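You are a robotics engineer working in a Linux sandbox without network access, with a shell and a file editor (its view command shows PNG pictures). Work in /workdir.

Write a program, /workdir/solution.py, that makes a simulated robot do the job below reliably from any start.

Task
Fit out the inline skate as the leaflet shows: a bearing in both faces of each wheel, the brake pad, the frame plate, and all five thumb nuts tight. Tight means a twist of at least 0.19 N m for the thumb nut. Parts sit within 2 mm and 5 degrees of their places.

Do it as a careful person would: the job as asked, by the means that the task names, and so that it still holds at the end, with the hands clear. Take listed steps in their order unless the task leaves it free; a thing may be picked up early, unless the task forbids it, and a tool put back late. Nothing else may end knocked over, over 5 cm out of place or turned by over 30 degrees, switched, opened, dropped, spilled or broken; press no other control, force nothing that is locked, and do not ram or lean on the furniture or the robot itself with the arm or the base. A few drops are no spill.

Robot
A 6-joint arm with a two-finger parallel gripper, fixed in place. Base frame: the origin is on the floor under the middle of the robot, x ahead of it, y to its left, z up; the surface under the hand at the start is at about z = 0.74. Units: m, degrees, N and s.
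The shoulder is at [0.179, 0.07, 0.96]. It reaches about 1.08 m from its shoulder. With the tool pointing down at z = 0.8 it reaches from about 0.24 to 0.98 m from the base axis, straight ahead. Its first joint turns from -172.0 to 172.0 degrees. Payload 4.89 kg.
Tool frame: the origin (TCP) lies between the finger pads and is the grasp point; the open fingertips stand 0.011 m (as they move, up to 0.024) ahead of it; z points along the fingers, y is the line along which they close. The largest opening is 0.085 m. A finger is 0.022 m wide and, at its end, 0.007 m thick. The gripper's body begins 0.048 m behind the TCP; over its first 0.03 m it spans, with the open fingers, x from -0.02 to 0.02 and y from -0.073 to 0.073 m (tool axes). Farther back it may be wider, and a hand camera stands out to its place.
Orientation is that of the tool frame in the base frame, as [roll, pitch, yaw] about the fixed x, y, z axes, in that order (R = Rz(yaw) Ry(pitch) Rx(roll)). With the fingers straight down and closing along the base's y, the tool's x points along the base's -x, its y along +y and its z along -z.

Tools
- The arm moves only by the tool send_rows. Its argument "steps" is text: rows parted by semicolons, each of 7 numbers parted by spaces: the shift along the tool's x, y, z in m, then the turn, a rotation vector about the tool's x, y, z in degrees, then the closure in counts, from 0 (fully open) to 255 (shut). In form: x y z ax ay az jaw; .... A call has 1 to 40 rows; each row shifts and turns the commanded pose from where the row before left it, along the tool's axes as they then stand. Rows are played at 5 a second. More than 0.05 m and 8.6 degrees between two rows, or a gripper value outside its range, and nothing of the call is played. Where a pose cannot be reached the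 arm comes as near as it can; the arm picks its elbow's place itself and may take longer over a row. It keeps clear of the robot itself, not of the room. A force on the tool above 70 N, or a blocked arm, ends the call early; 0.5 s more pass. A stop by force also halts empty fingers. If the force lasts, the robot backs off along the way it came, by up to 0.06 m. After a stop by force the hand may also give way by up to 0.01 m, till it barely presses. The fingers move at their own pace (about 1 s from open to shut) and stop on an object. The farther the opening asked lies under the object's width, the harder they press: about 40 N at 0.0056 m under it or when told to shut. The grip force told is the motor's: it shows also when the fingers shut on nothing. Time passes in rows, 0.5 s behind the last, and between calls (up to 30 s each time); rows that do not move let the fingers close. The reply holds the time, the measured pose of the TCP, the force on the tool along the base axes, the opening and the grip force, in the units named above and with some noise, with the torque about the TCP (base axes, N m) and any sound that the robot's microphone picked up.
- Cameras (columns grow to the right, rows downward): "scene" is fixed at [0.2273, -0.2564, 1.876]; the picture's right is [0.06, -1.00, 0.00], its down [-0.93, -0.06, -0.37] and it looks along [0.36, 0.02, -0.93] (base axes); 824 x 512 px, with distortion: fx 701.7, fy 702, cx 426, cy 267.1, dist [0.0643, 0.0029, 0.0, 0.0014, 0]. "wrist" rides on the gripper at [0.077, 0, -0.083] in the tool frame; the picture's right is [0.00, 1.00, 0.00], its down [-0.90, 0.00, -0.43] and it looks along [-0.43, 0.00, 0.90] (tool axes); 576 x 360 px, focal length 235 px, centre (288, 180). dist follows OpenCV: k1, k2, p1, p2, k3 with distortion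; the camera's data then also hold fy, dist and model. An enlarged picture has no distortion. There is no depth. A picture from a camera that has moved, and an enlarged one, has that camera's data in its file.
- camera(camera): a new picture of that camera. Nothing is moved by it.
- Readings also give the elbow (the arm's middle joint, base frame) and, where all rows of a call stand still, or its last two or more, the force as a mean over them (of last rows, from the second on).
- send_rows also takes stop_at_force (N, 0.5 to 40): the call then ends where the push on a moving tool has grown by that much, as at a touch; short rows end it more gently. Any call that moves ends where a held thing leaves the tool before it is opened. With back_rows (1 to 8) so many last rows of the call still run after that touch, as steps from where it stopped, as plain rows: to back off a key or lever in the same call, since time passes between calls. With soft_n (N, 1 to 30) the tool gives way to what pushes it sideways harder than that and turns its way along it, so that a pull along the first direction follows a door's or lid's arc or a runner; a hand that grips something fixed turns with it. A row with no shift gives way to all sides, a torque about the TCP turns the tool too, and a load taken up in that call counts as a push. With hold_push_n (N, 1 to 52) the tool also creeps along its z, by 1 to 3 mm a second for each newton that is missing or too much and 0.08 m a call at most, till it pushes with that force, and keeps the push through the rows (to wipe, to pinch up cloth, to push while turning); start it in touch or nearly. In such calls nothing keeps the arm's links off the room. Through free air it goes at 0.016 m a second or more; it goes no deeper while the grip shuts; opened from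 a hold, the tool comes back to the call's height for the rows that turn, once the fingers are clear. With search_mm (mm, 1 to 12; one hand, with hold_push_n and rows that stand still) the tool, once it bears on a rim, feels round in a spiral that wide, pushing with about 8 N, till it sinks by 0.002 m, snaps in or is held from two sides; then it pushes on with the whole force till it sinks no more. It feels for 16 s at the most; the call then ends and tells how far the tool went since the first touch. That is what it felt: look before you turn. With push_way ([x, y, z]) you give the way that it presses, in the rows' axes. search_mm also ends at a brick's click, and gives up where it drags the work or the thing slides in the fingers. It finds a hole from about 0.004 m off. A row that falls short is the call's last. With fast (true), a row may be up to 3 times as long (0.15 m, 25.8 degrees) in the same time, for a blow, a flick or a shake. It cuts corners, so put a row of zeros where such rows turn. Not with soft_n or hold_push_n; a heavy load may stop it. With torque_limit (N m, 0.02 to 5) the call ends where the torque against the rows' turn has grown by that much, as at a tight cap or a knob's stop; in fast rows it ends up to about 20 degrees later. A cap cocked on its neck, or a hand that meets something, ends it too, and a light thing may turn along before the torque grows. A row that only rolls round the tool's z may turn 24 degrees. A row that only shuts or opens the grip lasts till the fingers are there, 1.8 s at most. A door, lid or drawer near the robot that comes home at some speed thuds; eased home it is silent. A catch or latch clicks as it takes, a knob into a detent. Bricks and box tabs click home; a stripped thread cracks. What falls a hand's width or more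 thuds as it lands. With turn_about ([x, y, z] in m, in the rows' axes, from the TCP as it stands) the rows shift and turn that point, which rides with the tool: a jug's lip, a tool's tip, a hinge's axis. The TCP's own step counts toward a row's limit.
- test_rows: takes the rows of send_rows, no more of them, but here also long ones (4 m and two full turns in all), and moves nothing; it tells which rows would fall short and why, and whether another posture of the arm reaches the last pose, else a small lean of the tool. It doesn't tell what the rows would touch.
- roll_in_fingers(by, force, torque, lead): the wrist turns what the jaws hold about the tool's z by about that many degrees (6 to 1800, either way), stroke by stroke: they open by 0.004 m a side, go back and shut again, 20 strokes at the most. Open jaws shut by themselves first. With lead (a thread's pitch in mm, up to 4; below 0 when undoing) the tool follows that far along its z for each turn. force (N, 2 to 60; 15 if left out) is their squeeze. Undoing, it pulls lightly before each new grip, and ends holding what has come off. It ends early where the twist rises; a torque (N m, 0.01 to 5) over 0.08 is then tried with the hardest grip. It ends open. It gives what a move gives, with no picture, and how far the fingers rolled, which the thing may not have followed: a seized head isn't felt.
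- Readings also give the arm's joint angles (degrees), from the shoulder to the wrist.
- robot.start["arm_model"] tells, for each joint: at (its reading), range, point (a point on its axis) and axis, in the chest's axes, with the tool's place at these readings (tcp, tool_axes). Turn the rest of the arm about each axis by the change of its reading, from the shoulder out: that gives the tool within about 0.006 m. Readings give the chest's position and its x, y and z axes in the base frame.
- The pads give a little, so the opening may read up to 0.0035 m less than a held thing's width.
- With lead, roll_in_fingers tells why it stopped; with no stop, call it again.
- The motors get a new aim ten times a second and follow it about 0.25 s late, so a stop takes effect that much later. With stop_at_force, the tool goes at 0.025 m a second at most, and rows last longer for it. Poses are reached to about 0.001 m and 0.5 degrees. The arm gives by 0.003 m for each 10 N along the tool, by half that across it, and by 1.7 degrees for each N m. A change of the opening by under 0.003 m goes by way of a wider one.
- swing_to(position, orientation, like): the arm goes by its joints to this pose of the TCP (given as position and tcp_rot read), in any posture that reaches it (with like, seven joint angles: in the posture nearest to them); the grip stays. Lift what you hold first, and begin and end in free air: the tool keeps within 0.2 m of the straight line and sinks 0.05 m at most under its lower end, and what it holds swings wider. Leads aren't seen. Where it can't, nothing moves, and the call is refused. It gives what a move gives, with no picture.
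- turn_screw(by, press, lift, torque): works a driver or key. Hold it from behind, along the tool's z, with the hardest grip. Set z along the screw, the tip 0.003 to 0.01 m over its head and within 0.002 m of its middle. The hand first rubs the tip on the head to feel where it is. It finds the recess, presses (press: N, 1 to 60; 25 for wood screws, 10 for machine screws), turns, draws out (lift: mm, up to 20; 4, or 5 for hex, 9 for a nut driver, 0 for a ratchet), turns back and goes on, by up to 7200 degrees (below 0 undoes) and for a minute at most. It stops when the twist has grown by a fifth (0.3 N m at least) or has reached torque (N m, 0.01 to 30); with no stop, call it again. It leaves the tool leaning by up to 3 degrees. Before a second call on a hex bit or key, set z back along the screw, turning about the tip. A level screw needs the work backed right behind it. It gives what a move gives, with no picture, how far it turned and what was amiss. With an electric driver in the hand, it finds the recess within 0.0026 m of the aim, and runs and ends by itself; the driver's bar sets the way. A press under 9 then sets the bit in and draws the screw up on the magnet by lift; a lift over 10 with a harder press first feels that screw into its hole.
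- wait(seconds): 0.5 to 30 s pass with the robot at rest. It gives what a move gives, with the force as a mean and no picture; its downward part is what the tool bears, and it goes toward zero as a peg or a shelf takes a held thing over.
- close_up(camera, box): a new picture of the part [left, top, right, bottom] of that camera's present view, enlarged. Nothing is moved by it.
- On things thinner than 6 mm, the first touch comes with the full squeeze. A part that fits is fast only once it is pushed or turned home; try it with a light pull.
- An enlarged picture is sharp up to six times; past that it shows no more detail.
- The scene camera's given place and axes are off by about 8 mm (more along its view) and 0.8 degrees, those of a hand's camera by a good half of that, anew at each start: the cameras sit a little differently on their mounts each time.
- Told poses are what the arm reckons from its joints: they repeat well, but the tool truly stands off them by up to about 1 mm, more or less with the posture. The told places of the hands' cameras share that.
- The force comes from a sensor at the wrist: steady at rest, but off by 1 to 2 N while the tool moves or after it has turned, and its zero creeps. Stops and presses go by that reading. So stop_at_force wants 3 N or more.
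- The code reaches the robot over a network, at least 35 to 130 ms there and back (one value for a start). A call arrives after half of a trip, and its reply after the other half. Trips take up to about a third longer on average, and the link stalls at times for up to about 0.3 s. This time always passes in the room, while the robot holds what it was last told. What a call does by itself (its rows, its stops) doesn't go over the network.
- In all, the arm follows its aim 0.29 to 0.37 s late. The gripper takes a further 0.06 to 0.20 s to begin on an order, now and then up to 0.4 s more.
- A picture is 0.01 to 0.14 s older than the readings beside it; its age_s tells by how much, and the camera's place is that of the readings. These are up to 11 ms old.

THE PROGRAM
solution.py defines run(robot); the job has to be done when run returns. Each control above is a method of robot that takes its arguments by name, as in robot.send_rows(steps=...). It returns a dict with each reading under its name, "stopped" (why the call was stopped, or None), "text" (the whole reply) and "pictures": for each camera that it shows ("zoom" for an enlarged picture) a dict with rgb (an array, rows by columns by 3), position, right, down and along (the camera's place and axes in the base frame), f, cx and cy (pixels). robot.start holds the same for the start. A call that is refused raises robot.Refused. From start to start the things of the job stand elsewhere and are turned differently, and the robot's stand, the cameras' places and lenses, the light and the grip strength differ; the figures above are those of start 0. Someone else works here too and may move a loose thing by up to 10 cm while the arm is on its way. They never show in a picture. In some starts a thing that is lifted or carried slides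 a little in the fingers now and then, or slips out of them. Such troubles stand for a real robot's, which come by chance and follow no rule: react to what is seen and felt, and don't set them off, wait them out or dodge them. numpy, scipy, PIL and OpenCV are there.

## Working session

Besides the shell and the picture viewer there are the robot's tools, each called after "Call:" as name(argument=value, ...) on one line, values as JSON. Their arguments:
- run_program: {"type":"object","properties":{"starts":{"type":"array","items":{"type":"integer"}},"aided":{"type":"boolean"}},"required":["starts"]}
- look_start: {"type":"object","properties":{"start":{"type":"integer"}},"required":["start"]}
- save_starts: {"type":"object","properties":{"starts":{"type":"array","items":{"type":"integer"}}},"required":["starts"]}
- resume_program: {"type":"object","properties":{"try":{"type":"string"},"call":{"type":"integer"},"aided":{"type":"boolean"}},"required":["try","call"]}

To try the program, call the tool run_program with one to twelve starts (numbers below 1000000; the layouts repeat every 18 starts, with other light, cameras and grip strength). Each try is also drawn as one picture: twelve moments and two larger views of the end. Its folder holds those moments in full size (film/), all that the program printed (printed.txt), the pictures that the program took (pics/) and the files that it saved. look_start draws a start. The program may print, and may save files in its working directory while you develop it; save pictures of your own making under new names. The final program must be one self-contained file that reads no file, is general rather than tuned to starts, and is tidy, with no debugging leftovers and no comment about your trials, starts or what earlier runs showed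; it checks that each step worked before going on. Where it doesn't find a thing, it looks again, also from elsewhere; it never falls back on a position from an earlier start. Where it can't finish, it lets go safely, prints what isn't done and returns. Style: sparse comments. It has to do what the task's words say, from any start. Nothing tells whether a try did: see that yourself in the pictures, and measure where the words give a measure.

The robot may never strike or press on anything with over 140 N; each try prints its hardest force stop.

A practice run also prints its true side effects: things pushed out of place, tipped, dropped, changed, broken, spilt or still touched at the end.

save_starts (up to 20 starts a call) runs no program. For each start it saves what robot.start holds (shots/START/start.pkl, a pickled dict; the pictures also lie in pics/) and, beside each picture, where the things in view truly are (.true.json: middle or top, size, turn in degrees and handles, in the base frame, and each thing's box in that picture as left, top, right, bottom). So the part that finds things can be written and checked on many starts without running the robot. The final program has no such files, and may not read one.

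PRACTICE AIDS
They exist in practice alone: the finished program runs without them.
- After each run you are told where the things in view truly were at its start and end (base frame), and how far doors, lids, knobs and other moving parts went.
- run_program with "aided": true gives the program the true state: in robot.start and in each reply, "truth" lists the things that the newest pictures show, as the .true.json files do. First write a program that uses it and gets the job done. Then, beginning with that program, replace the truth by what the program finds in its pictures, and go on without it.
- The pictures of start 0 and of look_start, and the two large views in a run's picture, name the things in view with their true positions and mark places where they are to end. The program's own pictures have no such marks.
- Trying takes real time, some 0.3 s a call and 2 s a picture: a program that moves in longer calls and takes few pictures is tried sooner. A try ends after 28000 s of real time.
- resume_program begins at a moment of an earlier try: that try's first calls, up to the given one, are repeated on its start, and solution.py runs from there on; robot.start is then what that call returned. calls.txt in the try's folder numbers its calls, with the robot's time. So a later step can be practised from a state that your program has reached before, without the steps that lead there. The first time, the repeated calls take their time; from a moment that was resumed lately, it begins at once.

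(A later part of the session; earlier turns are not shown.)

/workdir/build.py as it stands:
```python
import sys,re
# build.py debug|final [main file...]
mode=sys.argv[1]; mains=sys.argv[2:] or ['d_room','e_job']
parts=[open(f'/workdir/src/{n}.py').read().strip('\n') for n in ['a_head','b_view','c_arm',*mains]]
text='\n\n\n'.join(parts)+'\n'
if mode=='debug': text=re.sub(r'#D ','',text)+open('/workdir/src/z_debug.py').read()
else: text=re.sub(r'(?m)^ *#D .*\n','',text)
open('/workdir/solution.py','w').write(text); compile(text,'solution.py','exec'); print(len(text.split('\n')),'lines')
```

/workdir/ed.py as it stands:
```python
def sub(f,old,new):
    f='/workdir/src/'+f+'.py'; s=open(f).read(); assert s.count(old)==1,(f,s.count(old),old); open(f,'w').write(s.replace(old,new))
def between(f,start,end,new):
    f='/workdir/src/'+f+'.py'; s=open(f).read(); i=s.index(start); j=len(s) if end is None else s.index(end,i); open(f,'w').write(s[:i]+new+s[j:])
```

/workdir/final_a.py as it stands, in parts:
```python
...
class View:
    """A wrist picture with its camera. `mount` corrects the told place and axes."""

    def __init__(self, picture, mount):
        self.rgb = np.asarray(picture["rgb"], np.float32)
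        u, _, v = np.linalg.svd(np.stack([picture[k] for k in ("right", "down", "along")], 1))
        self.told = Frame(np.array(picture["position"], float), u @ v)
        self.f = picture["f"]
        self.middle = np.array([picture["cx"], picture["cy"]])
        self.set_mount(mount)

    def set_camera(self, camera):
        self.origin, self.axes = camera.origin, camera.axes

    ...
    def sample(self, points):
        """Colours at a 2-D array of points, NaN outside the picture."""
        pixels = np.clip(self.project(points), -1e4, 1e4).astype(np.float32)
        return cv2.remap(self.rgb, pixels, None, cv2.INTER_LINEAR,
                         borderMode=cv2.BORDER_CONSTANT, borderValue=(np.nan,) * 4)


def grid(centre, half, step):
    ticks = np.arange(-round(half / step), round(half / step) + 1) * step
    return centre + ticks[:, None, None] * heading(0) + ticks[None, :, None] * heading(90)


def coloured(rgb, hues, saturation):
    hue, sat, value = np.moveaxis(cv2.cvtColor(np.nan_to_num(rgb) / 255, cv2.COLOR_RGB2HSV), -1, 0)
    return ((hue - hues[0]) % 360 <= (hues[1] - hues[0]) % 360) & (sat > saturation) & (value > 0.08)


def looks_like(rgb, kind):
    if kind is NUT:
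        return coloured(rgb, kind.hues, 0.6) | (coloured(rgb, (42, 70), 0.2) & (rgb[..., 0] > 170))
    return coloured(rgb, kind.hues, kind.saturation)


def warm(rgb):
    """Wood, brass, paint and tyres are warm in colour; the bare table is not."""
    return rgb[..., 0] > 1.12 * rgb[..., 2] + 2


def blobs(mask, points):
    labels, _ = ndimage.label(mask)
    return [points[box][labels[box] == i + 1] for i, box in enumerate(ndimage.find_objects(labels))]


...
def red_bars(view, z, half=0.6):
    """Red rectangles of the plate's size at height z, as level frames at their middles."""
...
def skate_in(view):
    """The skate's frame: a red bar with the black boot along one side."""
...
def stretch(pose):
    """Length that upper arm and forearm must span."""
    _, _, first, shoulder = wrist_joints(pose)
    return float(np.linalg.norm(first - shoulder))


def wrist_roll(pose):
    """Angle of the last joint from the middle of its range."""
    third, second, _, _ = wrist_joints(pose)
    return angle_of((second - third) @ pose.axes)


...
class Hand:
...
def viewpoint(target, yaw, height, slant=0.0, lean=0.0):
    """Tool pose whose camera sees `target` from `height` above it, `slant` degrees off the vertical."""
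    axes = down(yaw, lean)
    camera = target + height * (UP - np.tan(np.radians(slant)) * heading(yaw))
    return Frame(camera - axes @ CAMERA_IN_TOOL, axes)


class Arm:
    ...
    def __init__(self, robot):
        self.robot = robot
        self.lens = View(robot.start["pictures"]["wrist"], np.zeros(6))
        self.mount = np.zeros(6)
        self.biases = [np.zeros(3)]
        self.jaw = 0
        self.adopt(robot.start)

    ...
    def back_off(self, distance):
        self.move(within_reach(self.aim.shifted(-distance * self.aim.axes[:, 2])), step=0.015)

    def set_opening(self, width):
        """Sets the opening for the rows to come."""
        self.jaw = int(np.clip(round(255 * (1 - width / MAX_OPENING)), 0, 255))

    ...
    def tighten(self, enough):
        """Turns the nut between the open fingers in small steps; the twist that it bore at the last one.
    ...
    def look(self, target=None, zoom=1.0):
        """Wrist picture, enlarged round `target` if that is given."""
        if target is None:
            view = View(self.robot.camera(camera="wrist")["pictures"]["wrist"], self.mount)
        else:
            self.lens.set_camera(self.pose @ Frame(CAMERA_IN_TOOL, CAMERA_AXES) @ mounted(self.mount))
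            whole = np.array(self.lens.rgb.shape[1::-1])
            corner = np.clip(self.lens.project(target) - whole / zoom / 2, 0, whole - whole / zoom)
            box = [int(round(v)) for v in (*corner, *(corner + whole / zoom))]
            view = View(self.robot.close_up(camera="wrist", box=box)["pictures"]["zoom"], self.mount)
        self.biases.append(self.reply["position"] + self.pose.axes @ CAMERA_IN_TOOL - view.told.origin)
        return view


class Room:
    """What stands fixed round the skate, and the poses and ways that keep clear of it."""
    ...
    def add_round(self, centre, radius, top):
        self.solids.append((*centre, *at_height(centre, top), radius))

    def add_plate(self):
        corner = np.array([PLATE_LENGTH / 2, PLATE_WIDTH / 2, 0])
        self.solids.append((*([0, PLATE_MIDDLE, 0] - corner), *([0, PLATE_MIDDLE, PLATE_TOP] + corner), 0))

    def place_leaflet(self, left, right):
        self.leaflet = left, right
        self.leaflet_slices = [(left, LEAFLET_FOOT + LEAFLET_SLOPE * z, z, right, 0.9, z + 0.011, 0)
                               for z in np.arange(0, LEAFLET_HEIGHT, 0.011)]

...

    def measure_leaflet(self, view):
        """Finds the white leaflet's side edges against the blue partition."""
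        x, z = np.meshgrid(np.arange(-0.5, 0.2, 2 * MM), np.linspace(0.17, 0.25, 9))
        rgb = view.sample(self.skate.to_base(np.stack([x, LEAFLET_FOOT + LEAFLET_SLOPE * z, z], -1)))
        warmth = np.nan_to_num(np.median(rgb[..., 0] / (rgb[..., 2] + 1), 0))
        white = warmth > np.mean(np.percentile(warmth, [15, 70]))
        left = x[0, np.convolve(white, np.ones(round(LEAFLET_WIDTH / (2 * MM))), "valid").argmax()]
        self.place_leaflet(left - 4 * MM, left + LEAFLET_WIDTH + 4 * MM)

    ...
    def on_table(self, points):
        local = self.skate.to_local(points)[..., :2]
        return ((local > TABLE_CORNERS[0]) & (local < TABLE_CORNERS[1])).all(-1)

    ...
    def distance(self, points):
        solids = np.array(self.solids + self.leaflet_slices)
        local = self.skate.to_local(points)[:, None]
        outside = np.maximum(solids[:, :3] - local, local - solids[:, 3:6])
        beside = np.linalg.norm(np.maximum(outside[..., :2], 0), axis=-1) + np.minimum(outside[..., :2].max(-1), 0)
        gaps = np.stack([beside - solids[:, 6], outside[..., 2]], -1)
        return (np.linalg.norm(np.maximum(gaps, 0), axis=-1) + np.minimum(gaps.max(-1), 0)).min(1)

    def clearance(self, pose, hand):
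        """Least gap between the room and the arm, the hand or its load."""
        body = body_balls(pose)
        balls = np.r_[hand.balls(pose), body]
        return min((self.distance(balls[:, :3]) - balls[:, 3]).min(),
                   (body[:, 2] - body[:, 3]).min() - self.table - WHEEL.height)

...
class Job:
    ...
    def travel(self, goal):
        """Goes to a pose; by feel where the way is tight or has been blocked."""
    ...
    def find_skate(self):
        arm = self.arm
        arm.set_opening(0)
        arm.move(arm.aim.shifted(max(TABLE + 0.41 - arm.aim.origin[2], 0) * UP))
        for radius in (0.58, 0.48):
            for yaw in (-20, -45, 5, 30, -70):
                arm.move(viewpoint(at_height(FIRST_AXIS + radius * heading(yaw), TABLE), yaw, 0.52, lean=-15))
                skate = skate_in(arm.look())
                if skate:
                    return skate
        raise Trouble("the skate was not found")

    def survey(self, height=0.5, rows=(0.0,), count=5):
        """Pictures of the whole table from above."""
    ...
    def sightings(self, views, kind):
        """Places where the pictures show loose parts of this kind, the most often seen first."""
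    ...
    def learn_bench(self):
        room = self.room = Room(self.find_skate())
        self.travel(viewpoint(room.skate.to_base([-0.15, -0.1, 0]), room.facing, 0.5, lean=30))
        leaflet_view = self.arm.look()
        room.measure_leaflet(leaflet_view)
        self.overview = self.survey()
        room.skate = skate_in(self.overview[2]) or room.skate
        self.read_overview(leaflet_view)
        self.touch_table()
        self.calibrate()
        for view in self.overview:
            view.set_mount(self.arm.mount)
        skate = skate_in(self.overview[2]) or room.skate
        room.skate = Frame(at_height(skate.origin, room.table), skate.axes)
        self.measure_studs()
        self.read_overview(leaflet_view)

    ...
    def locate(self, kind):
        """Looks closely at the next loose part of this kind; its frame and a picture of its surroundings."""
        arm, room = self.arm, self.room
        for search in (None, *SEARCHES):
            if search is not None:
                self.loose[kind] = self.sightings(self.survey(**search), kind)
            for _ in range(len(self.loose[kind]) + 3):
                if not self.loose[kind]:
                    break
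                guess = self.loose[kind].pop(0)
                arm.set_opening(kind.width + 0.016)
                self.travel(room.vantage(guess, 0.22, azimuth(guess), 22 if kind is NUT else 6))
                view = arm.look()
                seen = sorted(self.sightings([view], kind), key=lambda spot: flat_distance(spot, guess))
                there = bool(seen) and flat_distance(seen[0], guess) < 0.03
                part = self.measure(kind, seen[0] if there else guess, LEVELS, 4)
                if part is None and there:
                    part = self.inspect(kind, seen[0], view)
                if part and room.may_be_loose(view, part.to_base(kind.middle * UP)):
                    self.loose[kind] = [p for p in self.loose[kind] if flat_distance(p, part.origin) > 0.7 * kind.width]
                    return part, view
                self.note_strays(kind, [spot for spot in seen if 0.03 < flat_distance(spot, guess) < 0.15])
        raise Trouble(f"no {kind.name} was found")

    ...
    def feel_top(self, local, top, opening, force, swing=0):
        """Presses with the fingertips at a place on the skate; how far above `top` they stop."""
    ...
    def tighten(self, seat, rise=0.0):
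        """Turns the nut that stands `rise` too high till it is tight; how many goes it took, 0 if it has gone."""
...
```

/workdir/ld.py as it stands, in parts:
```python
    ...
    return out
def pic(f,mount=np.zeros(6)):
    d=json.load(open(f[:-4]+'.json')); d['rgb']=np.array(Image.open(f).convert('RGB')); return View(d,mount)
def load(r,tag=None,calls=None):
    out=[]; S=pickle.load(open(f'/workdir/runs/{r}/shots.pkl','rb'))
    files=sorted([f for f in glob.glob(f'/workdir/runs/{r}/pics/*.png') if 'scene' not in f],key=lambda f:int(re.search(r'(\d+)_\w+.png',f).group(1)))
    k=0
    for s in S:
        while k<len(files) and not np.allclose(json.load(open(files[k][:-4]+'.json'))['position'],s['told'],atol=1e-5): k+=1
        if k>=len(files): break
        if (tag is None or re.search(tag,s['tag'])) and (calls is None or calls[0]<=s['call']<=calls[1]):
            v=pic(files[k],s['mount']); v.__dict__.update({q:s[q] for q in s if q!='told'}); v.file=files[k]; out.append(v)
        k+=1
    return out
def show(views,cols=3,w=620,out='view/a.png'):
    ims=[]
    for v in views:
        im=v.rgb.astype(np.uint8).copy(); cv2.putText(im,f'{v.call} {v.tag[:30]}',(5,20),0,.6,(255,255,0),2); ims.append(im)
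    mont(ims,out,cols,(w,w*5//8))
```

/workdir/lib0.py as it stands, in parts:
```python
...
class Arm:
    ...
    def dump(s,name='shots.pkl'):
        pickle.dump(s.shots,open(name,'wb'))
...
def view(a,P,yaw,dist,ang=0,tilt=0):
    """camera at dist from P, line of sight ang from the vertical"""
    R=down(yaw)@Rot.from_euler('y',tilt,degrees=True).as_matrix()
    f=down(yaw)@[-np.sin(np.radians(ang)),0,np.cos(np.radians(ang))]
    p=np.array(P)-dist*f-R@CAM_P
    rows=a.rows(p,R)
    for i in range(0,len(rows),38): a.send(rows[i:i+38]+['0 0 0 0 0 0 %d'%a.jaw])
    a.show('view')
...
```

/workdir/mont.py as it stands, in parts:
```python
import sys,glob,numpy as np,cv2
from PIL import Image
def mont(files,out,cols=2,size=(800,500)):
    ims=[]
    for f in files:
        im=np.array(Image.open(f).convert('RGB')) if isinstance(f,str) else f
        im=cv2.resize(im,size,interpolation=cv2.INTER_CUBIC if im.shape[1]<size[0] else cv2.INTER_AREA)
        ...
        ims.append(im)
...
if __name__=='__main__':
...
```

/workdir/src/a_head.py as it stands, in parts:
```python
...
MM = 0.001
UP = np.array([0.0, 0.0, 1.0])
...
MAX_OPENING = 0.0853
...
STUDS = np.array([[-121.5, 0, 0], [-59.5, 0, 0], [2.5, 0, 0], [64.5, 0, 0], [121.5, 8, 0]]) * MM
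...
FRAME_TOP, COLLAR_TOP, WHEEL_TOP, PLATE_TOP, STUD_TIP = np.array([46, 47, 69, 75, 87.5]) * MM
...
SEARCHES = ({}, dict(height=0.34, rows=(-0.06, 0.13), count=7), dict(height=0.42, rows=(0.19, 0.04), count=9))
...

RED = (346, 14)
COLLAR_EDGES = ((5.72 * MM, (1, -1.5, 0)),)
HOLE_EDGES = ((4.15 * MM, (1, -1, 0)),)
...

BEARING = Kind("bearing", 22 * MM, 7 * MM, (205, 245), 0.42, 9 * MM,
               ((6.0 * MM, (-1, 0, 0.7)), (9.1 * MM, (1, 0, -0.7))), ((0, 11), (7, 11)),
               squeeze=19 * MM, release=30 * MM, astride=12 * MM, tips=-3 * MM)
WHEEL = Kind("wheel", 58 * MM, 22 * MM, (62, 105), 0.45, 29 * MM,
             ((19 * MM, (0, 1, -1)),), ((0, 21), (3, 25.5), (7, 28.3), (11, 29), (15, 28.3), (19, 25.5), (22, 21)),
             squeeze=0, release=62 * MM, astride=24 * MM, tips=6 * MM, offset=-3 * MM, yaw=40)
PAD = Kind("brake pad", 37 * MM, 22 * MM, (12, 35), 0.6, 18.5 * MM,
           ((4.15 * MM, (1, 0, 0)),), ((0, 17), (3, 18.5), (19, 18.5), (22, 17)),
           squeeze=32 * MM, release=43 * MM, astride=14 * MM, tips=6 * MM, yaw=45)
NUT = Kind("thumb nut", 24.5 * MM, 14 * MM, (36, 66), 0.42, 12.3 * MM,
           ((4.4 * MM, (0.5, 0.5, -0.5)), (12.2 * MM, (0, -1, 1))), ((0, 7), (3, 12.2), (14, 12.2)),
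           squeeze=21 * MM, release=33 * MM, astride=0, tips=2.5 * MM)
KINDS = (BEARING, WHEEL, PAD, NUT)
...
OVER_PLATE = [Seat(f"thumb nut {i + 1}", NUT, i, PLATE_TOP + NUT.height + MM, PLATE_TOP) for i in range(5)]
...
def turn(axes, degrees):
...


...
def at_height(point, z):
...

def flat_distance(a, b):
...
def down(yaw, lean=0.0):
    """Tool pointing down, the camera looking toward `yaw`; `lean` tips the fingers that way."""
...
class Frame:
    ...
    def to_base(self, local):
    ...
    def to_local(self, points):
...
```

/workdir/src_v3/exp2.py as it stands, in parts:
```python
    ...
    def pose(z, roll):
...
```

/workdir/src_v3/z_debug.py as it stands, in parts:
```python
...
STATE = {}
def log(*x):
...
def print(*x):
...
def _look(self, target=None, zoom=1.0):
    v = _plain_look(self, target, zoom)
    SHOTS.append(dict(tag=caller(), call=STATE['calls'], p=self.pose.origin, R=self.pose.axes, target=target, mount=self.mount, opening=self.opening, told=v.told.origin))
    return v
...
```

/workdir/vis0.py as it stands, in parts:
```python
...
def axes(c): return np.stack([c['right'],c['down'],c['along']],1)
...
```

```bash
cd /workdir && cat > t46.py <<'EOF'
from ed import sub, between
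sub('b_view', '''    """A wrist picture with its camera. `mount` corrects the told place and axes."""

    def __init__(self, picture, mount):
        self.rgb = np.asarray(picture["rgb"], np.float32)
''', '''    """A wrist picture with its camera. `mount` corrects the told place and axes, `gains` the colours."""

    def __init__(self, picture, mount, gains=1):
        self.rgb = np.asarray(picture["rgb"] * gains, np.float32)
''')
sub('c_arm', '''        self.mount = np.zeros(6)
''', '''        self.mount, self.gains = np.zeros(6), np.ones(3)
''')
sub('c_arm', '''["pictures"]["wrist"], self.mount)''', '''["pictures"]["wrist"], self.mount, self.gains)''')
sub('c_arm', '''["pictures"]["zoom"], self.mount)''', '''["pictures"]["zoom"], self.mount, self.gains)''')
sub('a_head', '''RED = (346, 14)
''', '''TABLE_COLOUR = np.array([116, 135, 139])        # pictures are balanced so that the table looks like this
RED = (346, 14)
''')
sub('d_room', '''    def measure_leaflet(self, view):''', '''    def table_colour(self, view):
        points = grid(self.skate.origin, 0.6, 0.01)
        open_table = self.on_table(points) & (self.distance(points.reshape(-1, 3)).reshape(points.shape[:2]) > 0.03)
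        rgb = view.sample(points)[open_table]
        shade = np.nan_to_num(rgb.mean(1))
        return np.median(rgb[shade > 0.5 * np.percentile(shade[shade > 0], 75)], 0)

    def measure_leaflet(self, view):''')
sub('e_job', '''                skate = skate_in(arm.look())
                if skate:
                    return skate
''', '''                view = arm.look()
                skate = skate_in(view)
                if skate:
                    return skate, view
''')
sub('e_job', '''        room = self.room = Room(self.find_skate())
''', '''        skate, view = self.find_skate()
        room = self.room = Room(skate)
        self.arm.gains = TABLE_COLOUR / room.table_colour(view)
        #D log("gains", self.arm.gains)
''')
EOF
python3 t46.py && sed -i 's/mount=self.mount, opening/mount=self.mount, gains=self.gains, opening/' src/z_debug.py && sed -i "s/def pic(f,mount=np.zeros(6)):/def pic(f,mount=np.zeros(6),gains=1):/; s/return View(d,mount)/return View(d,mount,gains)/; s/v=pic(files\[k\],s\['mount'\])/v=pic(files[k],s['mount'],s.get('gains',1))/; s/im=v.rgb.astype(np.uint8)/im=v.rgb.clip(0,255).astype(np.uint8)/" ld.py && cat > t47.py <<'EOF'
from ld import *
warnings.simplefilter('ignore')
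import dataclasses
seen=set()
for r in sorted(glob.glob('runs/0[23]*')):
    s=r.split('start')[1]
    if s in seen: continue
    F=[f for f in sorted(glob.glob(r+'/pics/*.png'),key=lambda f:int(re.search(r'(\d+)_\w+.png',f).group(1))) if 'scene' not in f]
    if len(F)<8 or int(re.search(r'(\d+)_\w+.png',F[1]).group(1))>8: continue
    V=[pic(f) for f in F[1:9]]
    for i,v in enumerate(V):
        sk=skate_in(v)
        if sk: break
    seen.add(s)
    room=Room(sk); t=room.table_colour(v); g=TABLE_COLOUR/t
    O=[pic(f,gains=g) for f in F[i+3:i+8]]
    room.measure_leaflet(pic(F[i+2],gains=g))
    job=Job.__new__(Job); job.room=room
    out=[]
    for sat in (0.42,0.38,0.34,0.3,0.26):
        object.__setattr__(BEARING,'saturation',sat)
        out.append((len(job.sightings(O,BEARING)),sum(len(job.sightings([o],BEARING)) for o in O)))
    print(s.rjust(4),i,t,'overview',room.table_colour(O[2]),out,[len(job.sightings(O,k)) for k in KINDS[1:]])
EOF
python3 t47.py
```

```text
  20 0 [117.03 137.11 139.03] overview [125.41 146.55 151.49] [(8, 16), (8, 20), (8, 23), (8, 25), (9, 27)] [4, 1, 5]
  21 0 [138.69 155.37 161.19] overview [113.76 132.64 136.53] [(8, 16), (8, 17), (8, 21), (8, 23), (8, 25)] [4, 1, 3]
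  22 0 [120.73 139.21 142.74] overview [114.97 133.68 137.71] [(8, 21), (8, 25), (8, 27), (9, 28), (14, 35)] [4, 1, 5]
  53 0 [101.64 122.49 128.75] overview [118.19 136.94 140.62] [(7, 13), (8, 18), (8, 24), (8, 24), (11, 30)] [4, 1, 5]
  23 0 [148.37 167.61 175.41] overview [115.27 135.24 139.77] [(8, 16), (8, 18), (8, 21), (10, 28), (11, 30)] [4, 1, 2]
  24 0 [137.81 162.03 165.69] overview [106.88 124.48 128.36] [(8, 21), (8, 25), (8, 28), (8, 30), (8, 30)] [4, 1, 5]
  26 0 [118.5  145.45 152.84] overview [106.26 124.35 128.23] [(8, 25), (8, 25), (8, 28), (9, 30), (8, 30)] [4, 1, 5]
  27 0 [109.73 129.63 133.08] overview [113.19 131.93 136.89] [(7, 8), (8, 16), (8, 17), (9, 20), (17, 33)] [4, 1, 3]
  28 0 [144.95 153.72 151.75] overview [110.01 128.22 132.22] [(8, 15), (8, 16), (8, 21), (8, 24), (18, 40)] [4, 1, 3]
  29 0 [120.23 139.51 144.35] overview [108.66 126.91 130.93] [(8, 15), (8, 17), (8, 21), (8, 24), (11, 29)] [4, 1, 5]
  30 0 [128.19 146.13 143.97] overview [113.68 132.76 136.83] [(8, 22), (8, 27), (8, 29), (8, 33), (11, 37)] [4, 1, 5]
  31 0 [116.27 135.   139.63] overview [106.78 125.04 129.8 ] [(8, 14), (8, 18), (9, 20), (10, 25), (14, 30)] [4, 1, 5]
  33 0 [124.24 142.9  147.16] overview [111.31 130.06 134.69] [(8, 14), (8, 16), (8, 17), (11, 26), (18, 39)] [4, 1, 2]
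  34 0 [141.66 164.02 163.66] overview [101.85 119.6  123.93] [(8, 21), (8, 24), (8, 25), (11, 29), (9, 32)] [4, 1, 5]
  40 0 [125.31 148.88 153.08] overview [105.09 122.9  127.3 ] [(8, 16), (8, 18), (8, 22), (9, 25), (15, 35)] [4, 1, 3]
  41 0 [135.78 152.2  152.38] overview [103.24 120.51 124.3 ] [(8, 13), (8, 16), (8, 17), (8, 22), (9, 26)] [4, 1, 2]
  42 0 [110.81 130.62 136.43] overview [120.08 139.81 143.81] [(8, 15), (8, 20), (8, 25), (10, 29), (19, 40)] [4, 1, 4]
  49 0 [126.85 146.33 152.01] overview [114.11 133.5  138.1 ] [(8, 24), (8, 24), (8, 26), (14, 35), (29, 60)] [4, 1, 5]
 100 0 [109.73 127.18 126.19] overview [112.63 131.95 137.21] [(8, 17), (8, 26), (8, 28), (8, 30), (8, 30)] [4, 1, 5]
 101 0 [89.75 94.25 92.  ] overview [125.61 146.88 151.69] [(8, 19), (8, 22), (8, 25), (8, 28), (10, 32)] [4, 1, 5]
 102 0 [105.56 121.38 124.14] overview [113.39 133.07 137.76] [(8, 16), (8, 19), (8, 26), (8, 26), (11, 35)] [4, 1, 5]
 103 0 [128.28 146.82 150.23] overview [113.46 132.18 136.88] [(8, 16), (8, 17), (8, 19), (9, 22), (21, 40)] [4, 1, 4]
 104 0 [132.38 131.66 125.63] overview [112.21 131.11 135.66] [(8, 14), (8, 16), (8, 18), (8, 20), (9, 23)] [4, 1, 4]
 105 0 [123.82 143.6  150.59] overview [113.83 132.73 136.65] [(8, 20), (8, 27), (9, 30), (9, 32), (8, 34)] [4, 1, 5]
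 106 0 [107.76 124.34 127.3 ] overview [108.04 126.48 131.03] [(8, 14), (8, 17), (9, 20), (10, 25), (16, 35)] [4, 1, 5]
 107 0 [137.98 154.31 158.88] overview [123.62 143.77 147.94] [(8, 14), (8, 17), (8, 20), (8, 22), (13, 31)] [4, 1, 5]
```

```bash
cd /workdir && sed -i 's/(205, 245), 0.42, 9 \* MM/(205, 245), 0.37, 9 * MM/' src/a_head.py && cat > t48.py <<'EOF'
from ld import *
warnings.simplefilter('ignore')
import collections
nuts=collections.defaultdict(list)
for d in glob.glob('shots/*'):
    s=int(d.split('/')[1])
    for f in glob.glob(d+'/pics/*.true.json'):
        for t in json.load(open(f))['things']:
            if t['name']=='thumb nut' and all(flat_distance(t['centre'],np.array(p))>0.01 for p in nuts[s%18]): nuts[s%18].append(t['centre'])
print({k:len(v) for k,v in sorted(nuts.items())})
seen=set(); data=[]
for r in sorted(glob.glob('runs/0[23]*')):
    s=r.split('start')[1]
    if s in seen: continue
    F=[f for f in sorted(glob.glob(r+'/pics/*.png'),key=lambda f:int(re.search(r'(\d+)_\w+.png',f).group(1))) if 'scene' not in f]
    if len(F)<8 or int(re.search(r'(\d+)_\w+.png',F[1]).group(1))>8: continue
    v=pic(F[1]); sk=skate_in(v); seen.add(s)
    room=Room(sk); g=TABLE_COLOUR/room.table_colour(v)
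    O=[pic(f,gains=g) for f in F[3:8]]
    room.measure_leaflet(pic(F[2],gains=g))
    data.append((int(s),room,O,np.array(nuts[int(s)%18])))
pickle.dump([(s,room.skate.origin,room.skate.axes,room.leaflet,[(o.rgb,o.origin,o.axes,o.f,o.middle) for o in O],N) for s,room,O,N in data],open('ov.pkl','wb'))
rows=[]
for s,room,O,N in data[::2]:
    for n in N[:3]:
        rows.append([np.nan_to_num(o.sample(grid(at_height(n,0.754),0.024,0.0008))).clip(0,255).astype(np.uint8) for o in O[2:]])
ims=[im for r in rows for im in r]
mont(ims,'view/a.png',18,(92,92))
EOF
python3 t48.py
```

```text
{0: 2, 1: 2, 2: 2, 3: 2, 4: 2, 5: 2, 6: 3, 7: 2, 8: 2, 9: 2, 10: 2, 11: 2, 12: 2, 13: 3, 14: 2, 15: 2, 16: 2, 17: 2}
```

View /workdir/view/a.png

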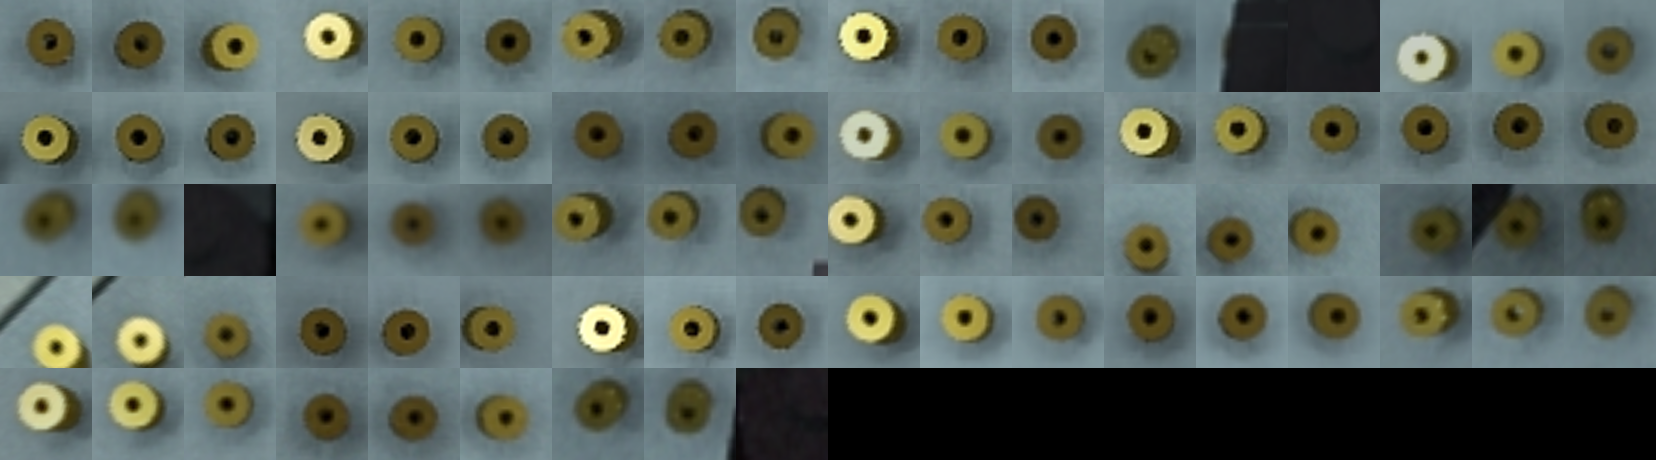

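```bash
cd /workdir && cat > t49.py <<'EOF'
from ld import *
import ld
warnings.simplefilter('ignore')
D=pickle.load(open('ov.pkl','rb'))
def mk(rgb,o,a,f,m):
    v=View.__new__(View); v.rgb,v.origin,v.axes,v.f,v.middle=rgb,o,a,f,m; return v
base=ld.looks_like
for s,o,a,leaf,O,N in D:
    room=Room(Frame(o,a)); room.place_leaflet(*leaf); O=[mk(*x) for x in O]
    job=Job.__new__(Job); job.room=room; out=[]; res=[]
    for sat in (0.6,0.55,0.5,0.45,0.4):
        ld.looks_like=lambda rgb,kind: coloured(rgb, kind.hues, sat) | (coloured(rgb, (42, 70), 0.2) & (rgb[..., 0] > 170))
        S=job.sightings(O,NUT); res.append(S)
        out.append((len(S),sum(len(job.sightings([o],NUT)) for o in O)))
    print(str(s).rjust(4),s%18,out,[tuple(int(c) for c in room.skate.to_local(p)[:2]*1000) for p in res[2]])
EOF
python3 t49.py
```

```text
  20 2 [(5, 17), (5, 20), (5, 21), (5, 21), (6, 22)] [(75, -91), (291, -34), (340, -11), (317, 58), (308, 178)]
  21 3 [(3, 3), (5, 13), (5, 17), (5, 17), (5, 17)] [(168, -63), (333, -45), (316, 37), (385, -12), (451, 120)]
  22 4 [(5, 17), (5, 17), (5, 17), (5, 18), (6, 19)] [(4, -106), (323, -50), (406, 99), (244, 219), (148, 256)]
  53 17 [(5, 22), (5, 22), (5, 22), (5, 22), (7, 25)] [(264, -114), (215, -83), (331, -67), (346, -6), (181, 65)]
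  23 5 [(2, 6), (5, 16), (5, 17), (5, 17), (5, 17)] [(20, -93), (126, -109), (362, -27), (228, 266), (459, 114)]
  24 6 [(5, 15), (5, 17), (5, 17), (5, 17), (6, 20)] [(155, -86), (279, -107), (497, -12), (170, 230), (123, 270)]
  26 8 [(5, 15), (5, 18), (5, 18), (5, 18), (5, 18)] [(267, -95), (314, -86), (172, 102), (423, -89), (505, -78)]
  27 9 [(3, 5), (5, 11), (5, 15), (5, 14), (6, 16)] [(430, -90), (386, -41), (447, 2), (138, 257), (456, 107)]
  28 10 [(3, 11), (5, 17), (5, 17), (5, 17), (5, 17)] [(86, -90), (173, -91), (314, -102), (368, -55), (411, 158)]
  29 11 [(5, 15), (5, 21), (5, 21), (5, 21), (6, 22)] [(119, -97), (184, -54), (432, -3), (371, 37), (227, 186)]
  30 12 [(5, 16), (5, 17), (5, 17), (5, 17), (7, 20)] [(66, -91), (358, -115), (449, -63), (461, 58), (347, 201)]
  31 13 [(5, 18), (5, 19), (5, 19), (5, 19), (6, 20)] [(-16, -100), (332, -76), (348, -25), (424, -108), (92, 266)]
  33 15 [(2, 2), (5, 8), (5, 12), (5, 15), (6, 16)] [(197, 19), (377, -107), (204, 154), (371, 24), (292, 245)]
  34 16 [(5, 12), (5, 19), (5, 19), (5, 19), (5, 19)] [(51, -99), (173, 26), (174, 170), (196, 222), (254, 240)]
  40 4 [(3, 9), (5, 18), (5, 18), (5, 18), (5, 18)] [(5, -101), (324, -44), (406, 103), (242, 221), (150, 258)]
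  41 5 [(2, 4), (5, 13), (5, 16), (5, 16), (6, 17)] [(19, -94), (128, -112), (364, -23), (232, 271), (462, 120)]
  42 6 [(4, 11), (5, 17), (5, 17), (5, 17), (7, 19)] [(159, -82), (281, -102), (499, -8), (172, 229), (131, 270)]
  49 13 [(5, 17), (5, 19), (5, 19), (5, 19), (5, 19)] [(-19, -98), (327, -78), (345, -25), (419, -111), (94, 267)]
 100 10 [(5, 18), (5, 19), (5, 19), (5, 19), (8, 23)] [(80, -81), (166, -83), (304, -95), (359, -49), (400, 157)]
 101 11 [(5, 21), (5, 21), (5, 21), (6, 22), (11, 28)] [(123, -95), (186, -53), (434, 0), (373, 41), (228, 187)]
 102 12 [(5, 12), (5, 16), (5, 17), (5, 17), (6, 18)] [(67, -89), (359, -110), (450, -57), (458, 65), (344, 205)]
 103 13 [(4, 9), (5, 17), (5, 19), (5, 19), (6, 20)] [(-19, -99), (327, -79), (344, -27), (418, -112), (93, 262)]
 104 14 [(4, 9), (5, 16), (5, 16), (5, 16), (7, 18)] [(318, -106), (459, -82), (507, -30), (426, 126), (300, 241)]
 105 15 [(5, 15), (5, 16), (5, 16), (5, 16), (6, 17)] [(196, 20), (378, -108), (206, 155), (371, 24), (293, 247)]
 106 16 [(5, 11), (5, 16), (5, 17), (5, 17), (6, 18)] [(49, -101), (174, 23), (174, 167), (199, 219), (258, 235)]
 107 17 [(5, 9), (5, 19), (5, 22), (5, 22), (5, 22)] [(270, -119), (221, -88), (339, -71), (353, -7), (186, 63)]
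```

```bash
cd /workdir && cat > t50.py <<'EOF'
from ld import *
import ld
warnings.simplefilter('ignore')
D=pickle.load(open('ov.pkl','rb'))
def mk(rgb,o,a,f,m):
    v=View.__new__(View); v.rgb,v.origin,v.axes,v.f,v.middle=rgb,o,a,f,m; return v
for s,o,a,leaf,O,N in D:
    room=Room(Frame(o,a)); room.place_leaflet(*leaf); O=[mk(*x) for x in O]
    job=Job.__new__(Job); job.room=room; line=str(s).rjust(4)
    for kind,sats in ((WHEEL,(0.6,0.52,0.45,0.38,0.3)),(PAD,(0.76,0.68,0.6,0.52,0.44))):
        out=[]
        for sat in sats:
            ld.looks_like=lambda rgb,kind: coloured(rgb, kind.hues, sat)
            out.append((len(job.sightings(O,kind)),sum(len(job.sightings([o],kind)) for o in O)))
        line+=' '+kind.name+' '+' '.join('%d/%2d'%x for x in out)
    print(line,[len(red_bars(v,0.758)) for v in O])
EOF
python3 t50.py
```

```text
  20 wheel 4/ 9 4/10 4/10 4/10 4/10 brake pad 0/ 0 1/ 3 1/ 3 1/ 3 1/ 3 [1, 2, 2, 2, 2]
  21 wheel 3/ 5 4/11 4/11 4/11 4/11 brake pad 0/ 0 1/ 3 1/ 5 1/ 5 1/ 5 [1, 1, 2, 2, 2]
  22 wheel 4/12 4/12 4/12 4/12 4/12 brake pad 1/ 1 1/ 5 1/ 5 1/ 5 1/ 5 [1, 2, 2, 2, 2]
  53 wheel 3/ 8 4/11 4/11 4/11 4/12 brake pad 0/ 0 1/ 3 1/ 3 1/ 3 1/ 3 [2, 2, 2, 2, 2]
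  23 wheel 4/ 9 4/14 4/14 4/14 4/14 brake pad 0/ 0 1/ 3 1/ 3 1/ 3 1/ 3 [1, 1, 2, 2, 1]
  24 wheel 4/12 4/13 4/13 4/13 4/13 brake pad 0/ 0 1/ 3 1/ 3 1/ 3 1/ 3 [1, 2, 2, 2, 2]
  26 wheel 4/11 4/12 4/12 4/12 4/12 brake pad 0/ 0 1/ 3 1/ 3 1/ 3 1/ 3 [1, 2, 2, 2, 2]
  27 wheel 2/ 2 4/10 4/12 4/12 4/12 brake pad 0/ 0 1/ 5 1/ 5 1/ 5 1/ 5 [1, 2, 2, 2, 1]
  28 wheel 4/ 8 4/12 4/12 4/12 4/12 brake pad 0/ 0 1/ 3 1/ 3 1/ 3 1/ 3 [1, 2, 2, 2, 2]
  29 wheel 4/12 4/14 4/14 4/14 4/14 brake pad 0/ 0 1/ 2 1/ 2 1/ 2 1/ 2 [1, 2, 2, 2, 2]
  30 wheel 4/12 4/13 4/14 4/14 4/14 brake pad 0/ 0 1/ 3 1/ 3 1/ 3 1/ 3 [1, 2, 2, 2, 1]
  31 wheel 4/12 4/14 4/14 4/14 4/14 brake pad 0/ 0 1/ 3 1/ 3 1/ 3 1/ 3 [1, 2, 2, 2, 2]
  33 wheel 3/ 5 4/11 4/12 4/12 4/12 brake pad 0/ 0 1/ 3 1/ 4 1/ 4 1/ 4 [1, 2, 2, 2, 1]
  34 wheel 4/10 4/11 4/12 4/12 4/12 brake pad 0/ 0 1/ 3 1/ 3 1/ 3 1/ 3 [1, 2, 2, 2, 2]
  40 wheel 4/12 4/12 4/12 4/12 4/12 brake pad 0/ 0 1/ 5 1/ 5 1/ 5 1/ 5 [1, 2, 2, 2, 2]
  41 wheel 4/ 8 4/13 4/14 4/14 4/14 brake pad 0/ 0 1/ 2 1/ 2 1/ 2 1/ 2 [1, 2, 2, 1, 1]
  42 wheel 4/10 4/14 4/14 4/14 4/14 brake pad 0/ 0 1/ 3 1/ 3 1/ 3 1/ 3 [1, 2, 2, 2, 2]
  49 wheel 4/14 4/14 4/14 4/14 4/14 brake pad 0/ 0 1/ 3 1/ 3 1/ 3 1/ 3 [1, 2, 2, 2, 2]
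 100 wheel 4/12 4/12 4/12 4/12 4/12 brake pad 0/ 0 1/ 3 1/ 3 1/ 3 1/ 3 [1, 2, 2, 2, 2]
 101 wheel 4/14 4/14 4/14 4/14 4/14 brake pad 1/ 3 1/ 3 1/ 3 1/ 3 1/ 3 [1, 2, 2, 2, 2]
 102 wheel 3/11 4/13 4/14 4/14 4/14 brake pad 0/ 0 1/ 3 1/ 3 1/ 3 1/ 3 [1, 2, 2, 2, 1]
 103 wheel 4/ 9 4/14 4/14 4/14 4/14 brake pad 0/ 0 1/ 3 1/ 3 1/ 3 1/ 3 [1, 2, 2, 2, 2]
 104 wheel 4/10 4/14 4/14 4/14 4/14 brake pad 0/ 0 1/ 4 1/ 4 1/ 4 1/ 4 [1, 2, 2, 2, 2]
 105 wheel 4/12 4/12 4/12 4/12 4/12 brake pad 0/ 0 1/ 4 1/ 4 1/ 4 1/ 4 [1, 2, 2, 2, 1]
 106 wheel 4/10 4/10 4/11 4/11 4/11 brake pad 0/ 0 1/ 3 1/ 3 1/ 3 1/ 3 [1, 2, 2, 2, 2]
 107 wheel 2/ 2 4/11 4/12 4/12 4/12 brake pad 0/ 0 1/ 3 1/ 3 1/ 3 1/ 3 [2, 2, 2, 2, 1]
```

```bash
cd /workdir && cat > t51.py <<'EOF'
from ed import sub, between
sub('a_head', "    saturation: float\n", "    saturations: tuple  # least saturation of its colour: strict, then looser\n")
sub('a_head', "(205, 245), 0.37, 9", "(205, 245), (0.42, 0.35), 9")
sub('a_head', "(62, 105), 0.45, 29", "(62, 105), (0.45,), 29")
sub('a_head', "(12, 35), 0.6, 18.5", "(12, 35), (0.6,), 18.5")
sub('a_head', "(36, 66), 0.42, 12.3", "(36, 66), (0.6, 0.49), 12.3")
between('b_view', 'def looks_like(', 'def warm(', '''def looks_like(rgb, kind, saturation):
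    glint = kind is NUT and coloured(rgb, (42, 70), 0.2) & (rgb[..., 0] > 170)
    return coloured(rgb, kind.hues, saturation) | glint


''')
between('b_view', '''    points = grid(centre, half, step)
    mask = ndimage.binary_fill_holes(ndimage.binary_closing(looks_like''', 'def red_bars(', '''    points, found = grid(centre, half, step), []
    rgb = view.sample(points)
    for saturation in kind.saturations:
        mask = ndimage.binary_fill_holes(ndimage.binary_closing(looks_like(rgb, kind, saturation), iterations=2))
        for blob in blobs(ndimage.binary_opening(mask, iterations=1 if kind is WHEEL else 2), points):
            outline = cv2.convexHull(blob[:, :2].astype(np.float32))
            area, (middle, extent) = cv2.contourArea(outline), cv2.minEnclosingCircle(outline)
            radius, spot = np.sqrt(area / np.pi) + step / 2, at_height(middle, centre[2])
            fits = 0.65 < radius / kind.colour_radius < 1.65 and extent < 1.5 * radius
            if fits and len(blob) * step ** 2 > 0.3 * area and all(flat_distance(spot, p) > extent for p in found):
                found.append(spot)
    return found


''')
sub('b_view', "    mask = looks_like(rgb, kind)\n", "    mask = looks_like(rgb, kind, kind.saturations[0])\n")
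sub('e_job', '''        for rise in (0, 0.02, 0.04):
            bearings = self.loose[BEARING]
''', '''        for rise, search in zip((0, 0.02, 0.04, 0.01), (None, *SEARCHES)):
            if search is not None:
                self.loose[BEARING] = self.sightings(self.survey(**search), BEARING)
            bearings = self.loose[BEARING]
''')
sub('e_job', '''            self.loose[BEARING] = self.sightings(self.survey(0.4), BEARING)
''', '')
EOF
python3 t51.py && cat > t52.py <<'EOF'
from ld import *
warnings.simplefilter('ignore')
D=pickle.load(open('ov.pkl','rb'))
def mk(rgb,o,a,f,m):
    v=View.__new__(View); v.rgb,v.origin,v.axes,v.f,v.middle=rgb,o,a,f,m; return v
for s,o,a,leaf,O,N in D:
    room=Room(Frame(o,a)); room.place_leaflet(*leaf); O=[mk(*x) for x in O]
    job=Job.__new__(Job); job.room=room
    print(s,[len(job.sightings(O,k)) for k in KINDS],end='; ')
EOF
python3 t52.py
cat > src/x_c.py <<'EOF'
_whole = run
def nut_test(robot):
    robot.start = dict(robot.start, pictures=robot.camera(camera="wrist")["pictures"])
    job = Job(robot); a = job.arm; a.set_opening(0.037)
    axes = turn("z", -90)
    room = job.room = Room(Frame(at_height(a.pose.origin - axes @ STUDS[4], 0.7403), axes))
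    room.add_plate()
    for seat in OVER_PLATE: room.add_round(STUDS[seat.stud], NUT.width / 2, seat.top)
    a.tighten(0.24); a.back_off(0.03)
    def state(which):
        a.set_opening(MAX_OPENING)
        for i in which:
            target = room.skate.to_base(STUDS[i] + (PLATE_TOP + 0.003) * UP)
            job.travel(viewpoint(target, room.facing, 0.012, 86, 48))
            a.look(target, 6)
        job.travel(Frame(room.skate.to_base([0, 0.02, 0.28]), down(room.facing)))
        a.look()
        log("STATE", sorted((t["name"][:5], t["centre"][1], t["yaw"], t["tilt"], t["foot_top_z"]) for t in STATE["truth"] if t["name"][:5] in ("thumb", "outer")))
    state(range(5))
    for n in range(3):
        for seat in OVER_PLATE:
            log("===== pass", n, seat.name)
            if job.tighten(seat) > 1:
                state(range(5))
    state(range(5))
def run(robot):
    if robot.start["time_s"] > 1:
        return nut_test(robot)
    Job.screw_down = lambda self, seat: self.feel_top(STUDS[seat.stud], seat.top, 0, 5) > 3 * MM
    Job.check_nuts = lambda self: None
    _whole(robot)
EOF
python3 build.py debug d_room e_job x_c; python3 - <<'EOF'
from ld import *
room=Room(Frame(np.array([0.7,-0.108,0.74]),turn('z',-90))); room.add_plate()
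for seat in OVER_PLATE: room.add_round(STUDS[seat.stud], NUT.width / 2, seat.top)
for i in (0,4):
    p=viewpoint(room.skate.to_base(STUDS[i] + (PLATE_TOP + 0.003) * UP), room.facing, 0.012, 86, 48)
    print(room.skate.to_local(p.origin),room.clearance(p,Hand(MAX_OPENING)),stretch(p),wrist_roll(p))
EOF
```

```text
20 [8, 4, 1, 5]; 21 [8, 4, 1, 5]; 22 [8, 4, 1, 5]; 53 [8, 4, 1, 5]; 23 [8, 4, 1, 5]; 24 [8, 4, 1, 5]; 26 [8, 4, 1, 5]; 27 [8, 4, 1, 5]; 28 [8, 4, 1, 5]; 29 [8, 4, 1, 5]; 30 [8, 4, 1, 5]; 31 [8, 4, 1, 5]; 33 [8, 4, 1, 5]; 34 [8, 4, 1, 5]; 40 [8, 4, 1, 5]; 41 [8, 4, 1, 5]; 42 [8, 4, 1, 5]; 49 [8, 4, 1, 5]; 100 [8, 4, 1, 5]; 101 [8, 4, 1, 5]; 102 [8, 4, 1, 5]; 103 [8, 4, 1, 5]; 104 [8, 4, 1, 5]; 105 [8, 4, 1, 5]; 106 [8, 4, 1, 5]; 107 [8, 4, 1, 5]; 1839 lines
[-0.12 -0.06  0.09] 0.03560342160191818 0.3142309084871207 11.428031051824723
[ 0.12 -0.05  0.09] 0.026581647782985707 0.37350600321376737 33.99953550329108
```

```bash
cd /workdir && ls && wc -l src/* && cat build.py
```

```text
S14.pkl
body.py
build.py
cal016.pkl
cal14.npy
cams.npy
ed.py
final_a.py
ld.py
lg.sh
lib0.py
mont.py
ov.pkl
pics
runs
sh.py
shots
sm.sh
sol_029.py
solution.py
src
src_old
src_v2
src_v3
start0
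t1.py
t10.py
t11.py
t12.py
t13.py
t14.py
t15.py
t16.py
t17.py
t18.py
t19.py
t2.py
t20.py
t21.py
t22.py
t23.py
t24.py
t25.py
t26.py
t27.py
t28.py
t29.py
t3.py
t30.py
t31.py
t32.py
t4.py
t40.py
t41.py
t42.py
t43.py
t44.py
t45.py
t46.py
t47.py
t48.py
t49.py
t5.py
t50.py
t51.py
t52.py
t6.py
t7.py
t8.py
t9.py
view
vis0.py
   201 src/a_head.py
   355 src/b_view.py
   228 src/c_arm.py
   182 src/d_room.py
   787 src/e_job.py
    41 src/exp1.py
    42 src/exp2.py
    28 src/exp_survey.py
     3 src/x_a.py
    24 src/x_b.py
    31 src/x_c.py
    56 src/x_test.py
    44 src/z_debug.py
  2022 total
import sys,re
# build.py debug|final [main file...]
mode=sys.argv[1]; mains=sys.argv[2:] or ['d_room','e_job']
parts=[open(f'/workdir/src/{n}.py').read().strip('\n') for n in ['a_head','b_view','c_arm',*mains]]
text='\n\n\n'.join(parts)+'\n'
if mode=='debug': text=re.sub(r'#D ','',text)+open('/workdir/src/z_debug.py').read()
else: text=re.sub(r'(?m)^ *#D .*\n','',text)
open('/workdir/solution.py','w').write(text); compile(text,'solution.py','exec'); print(len(text.split('\n')),'lines')
```

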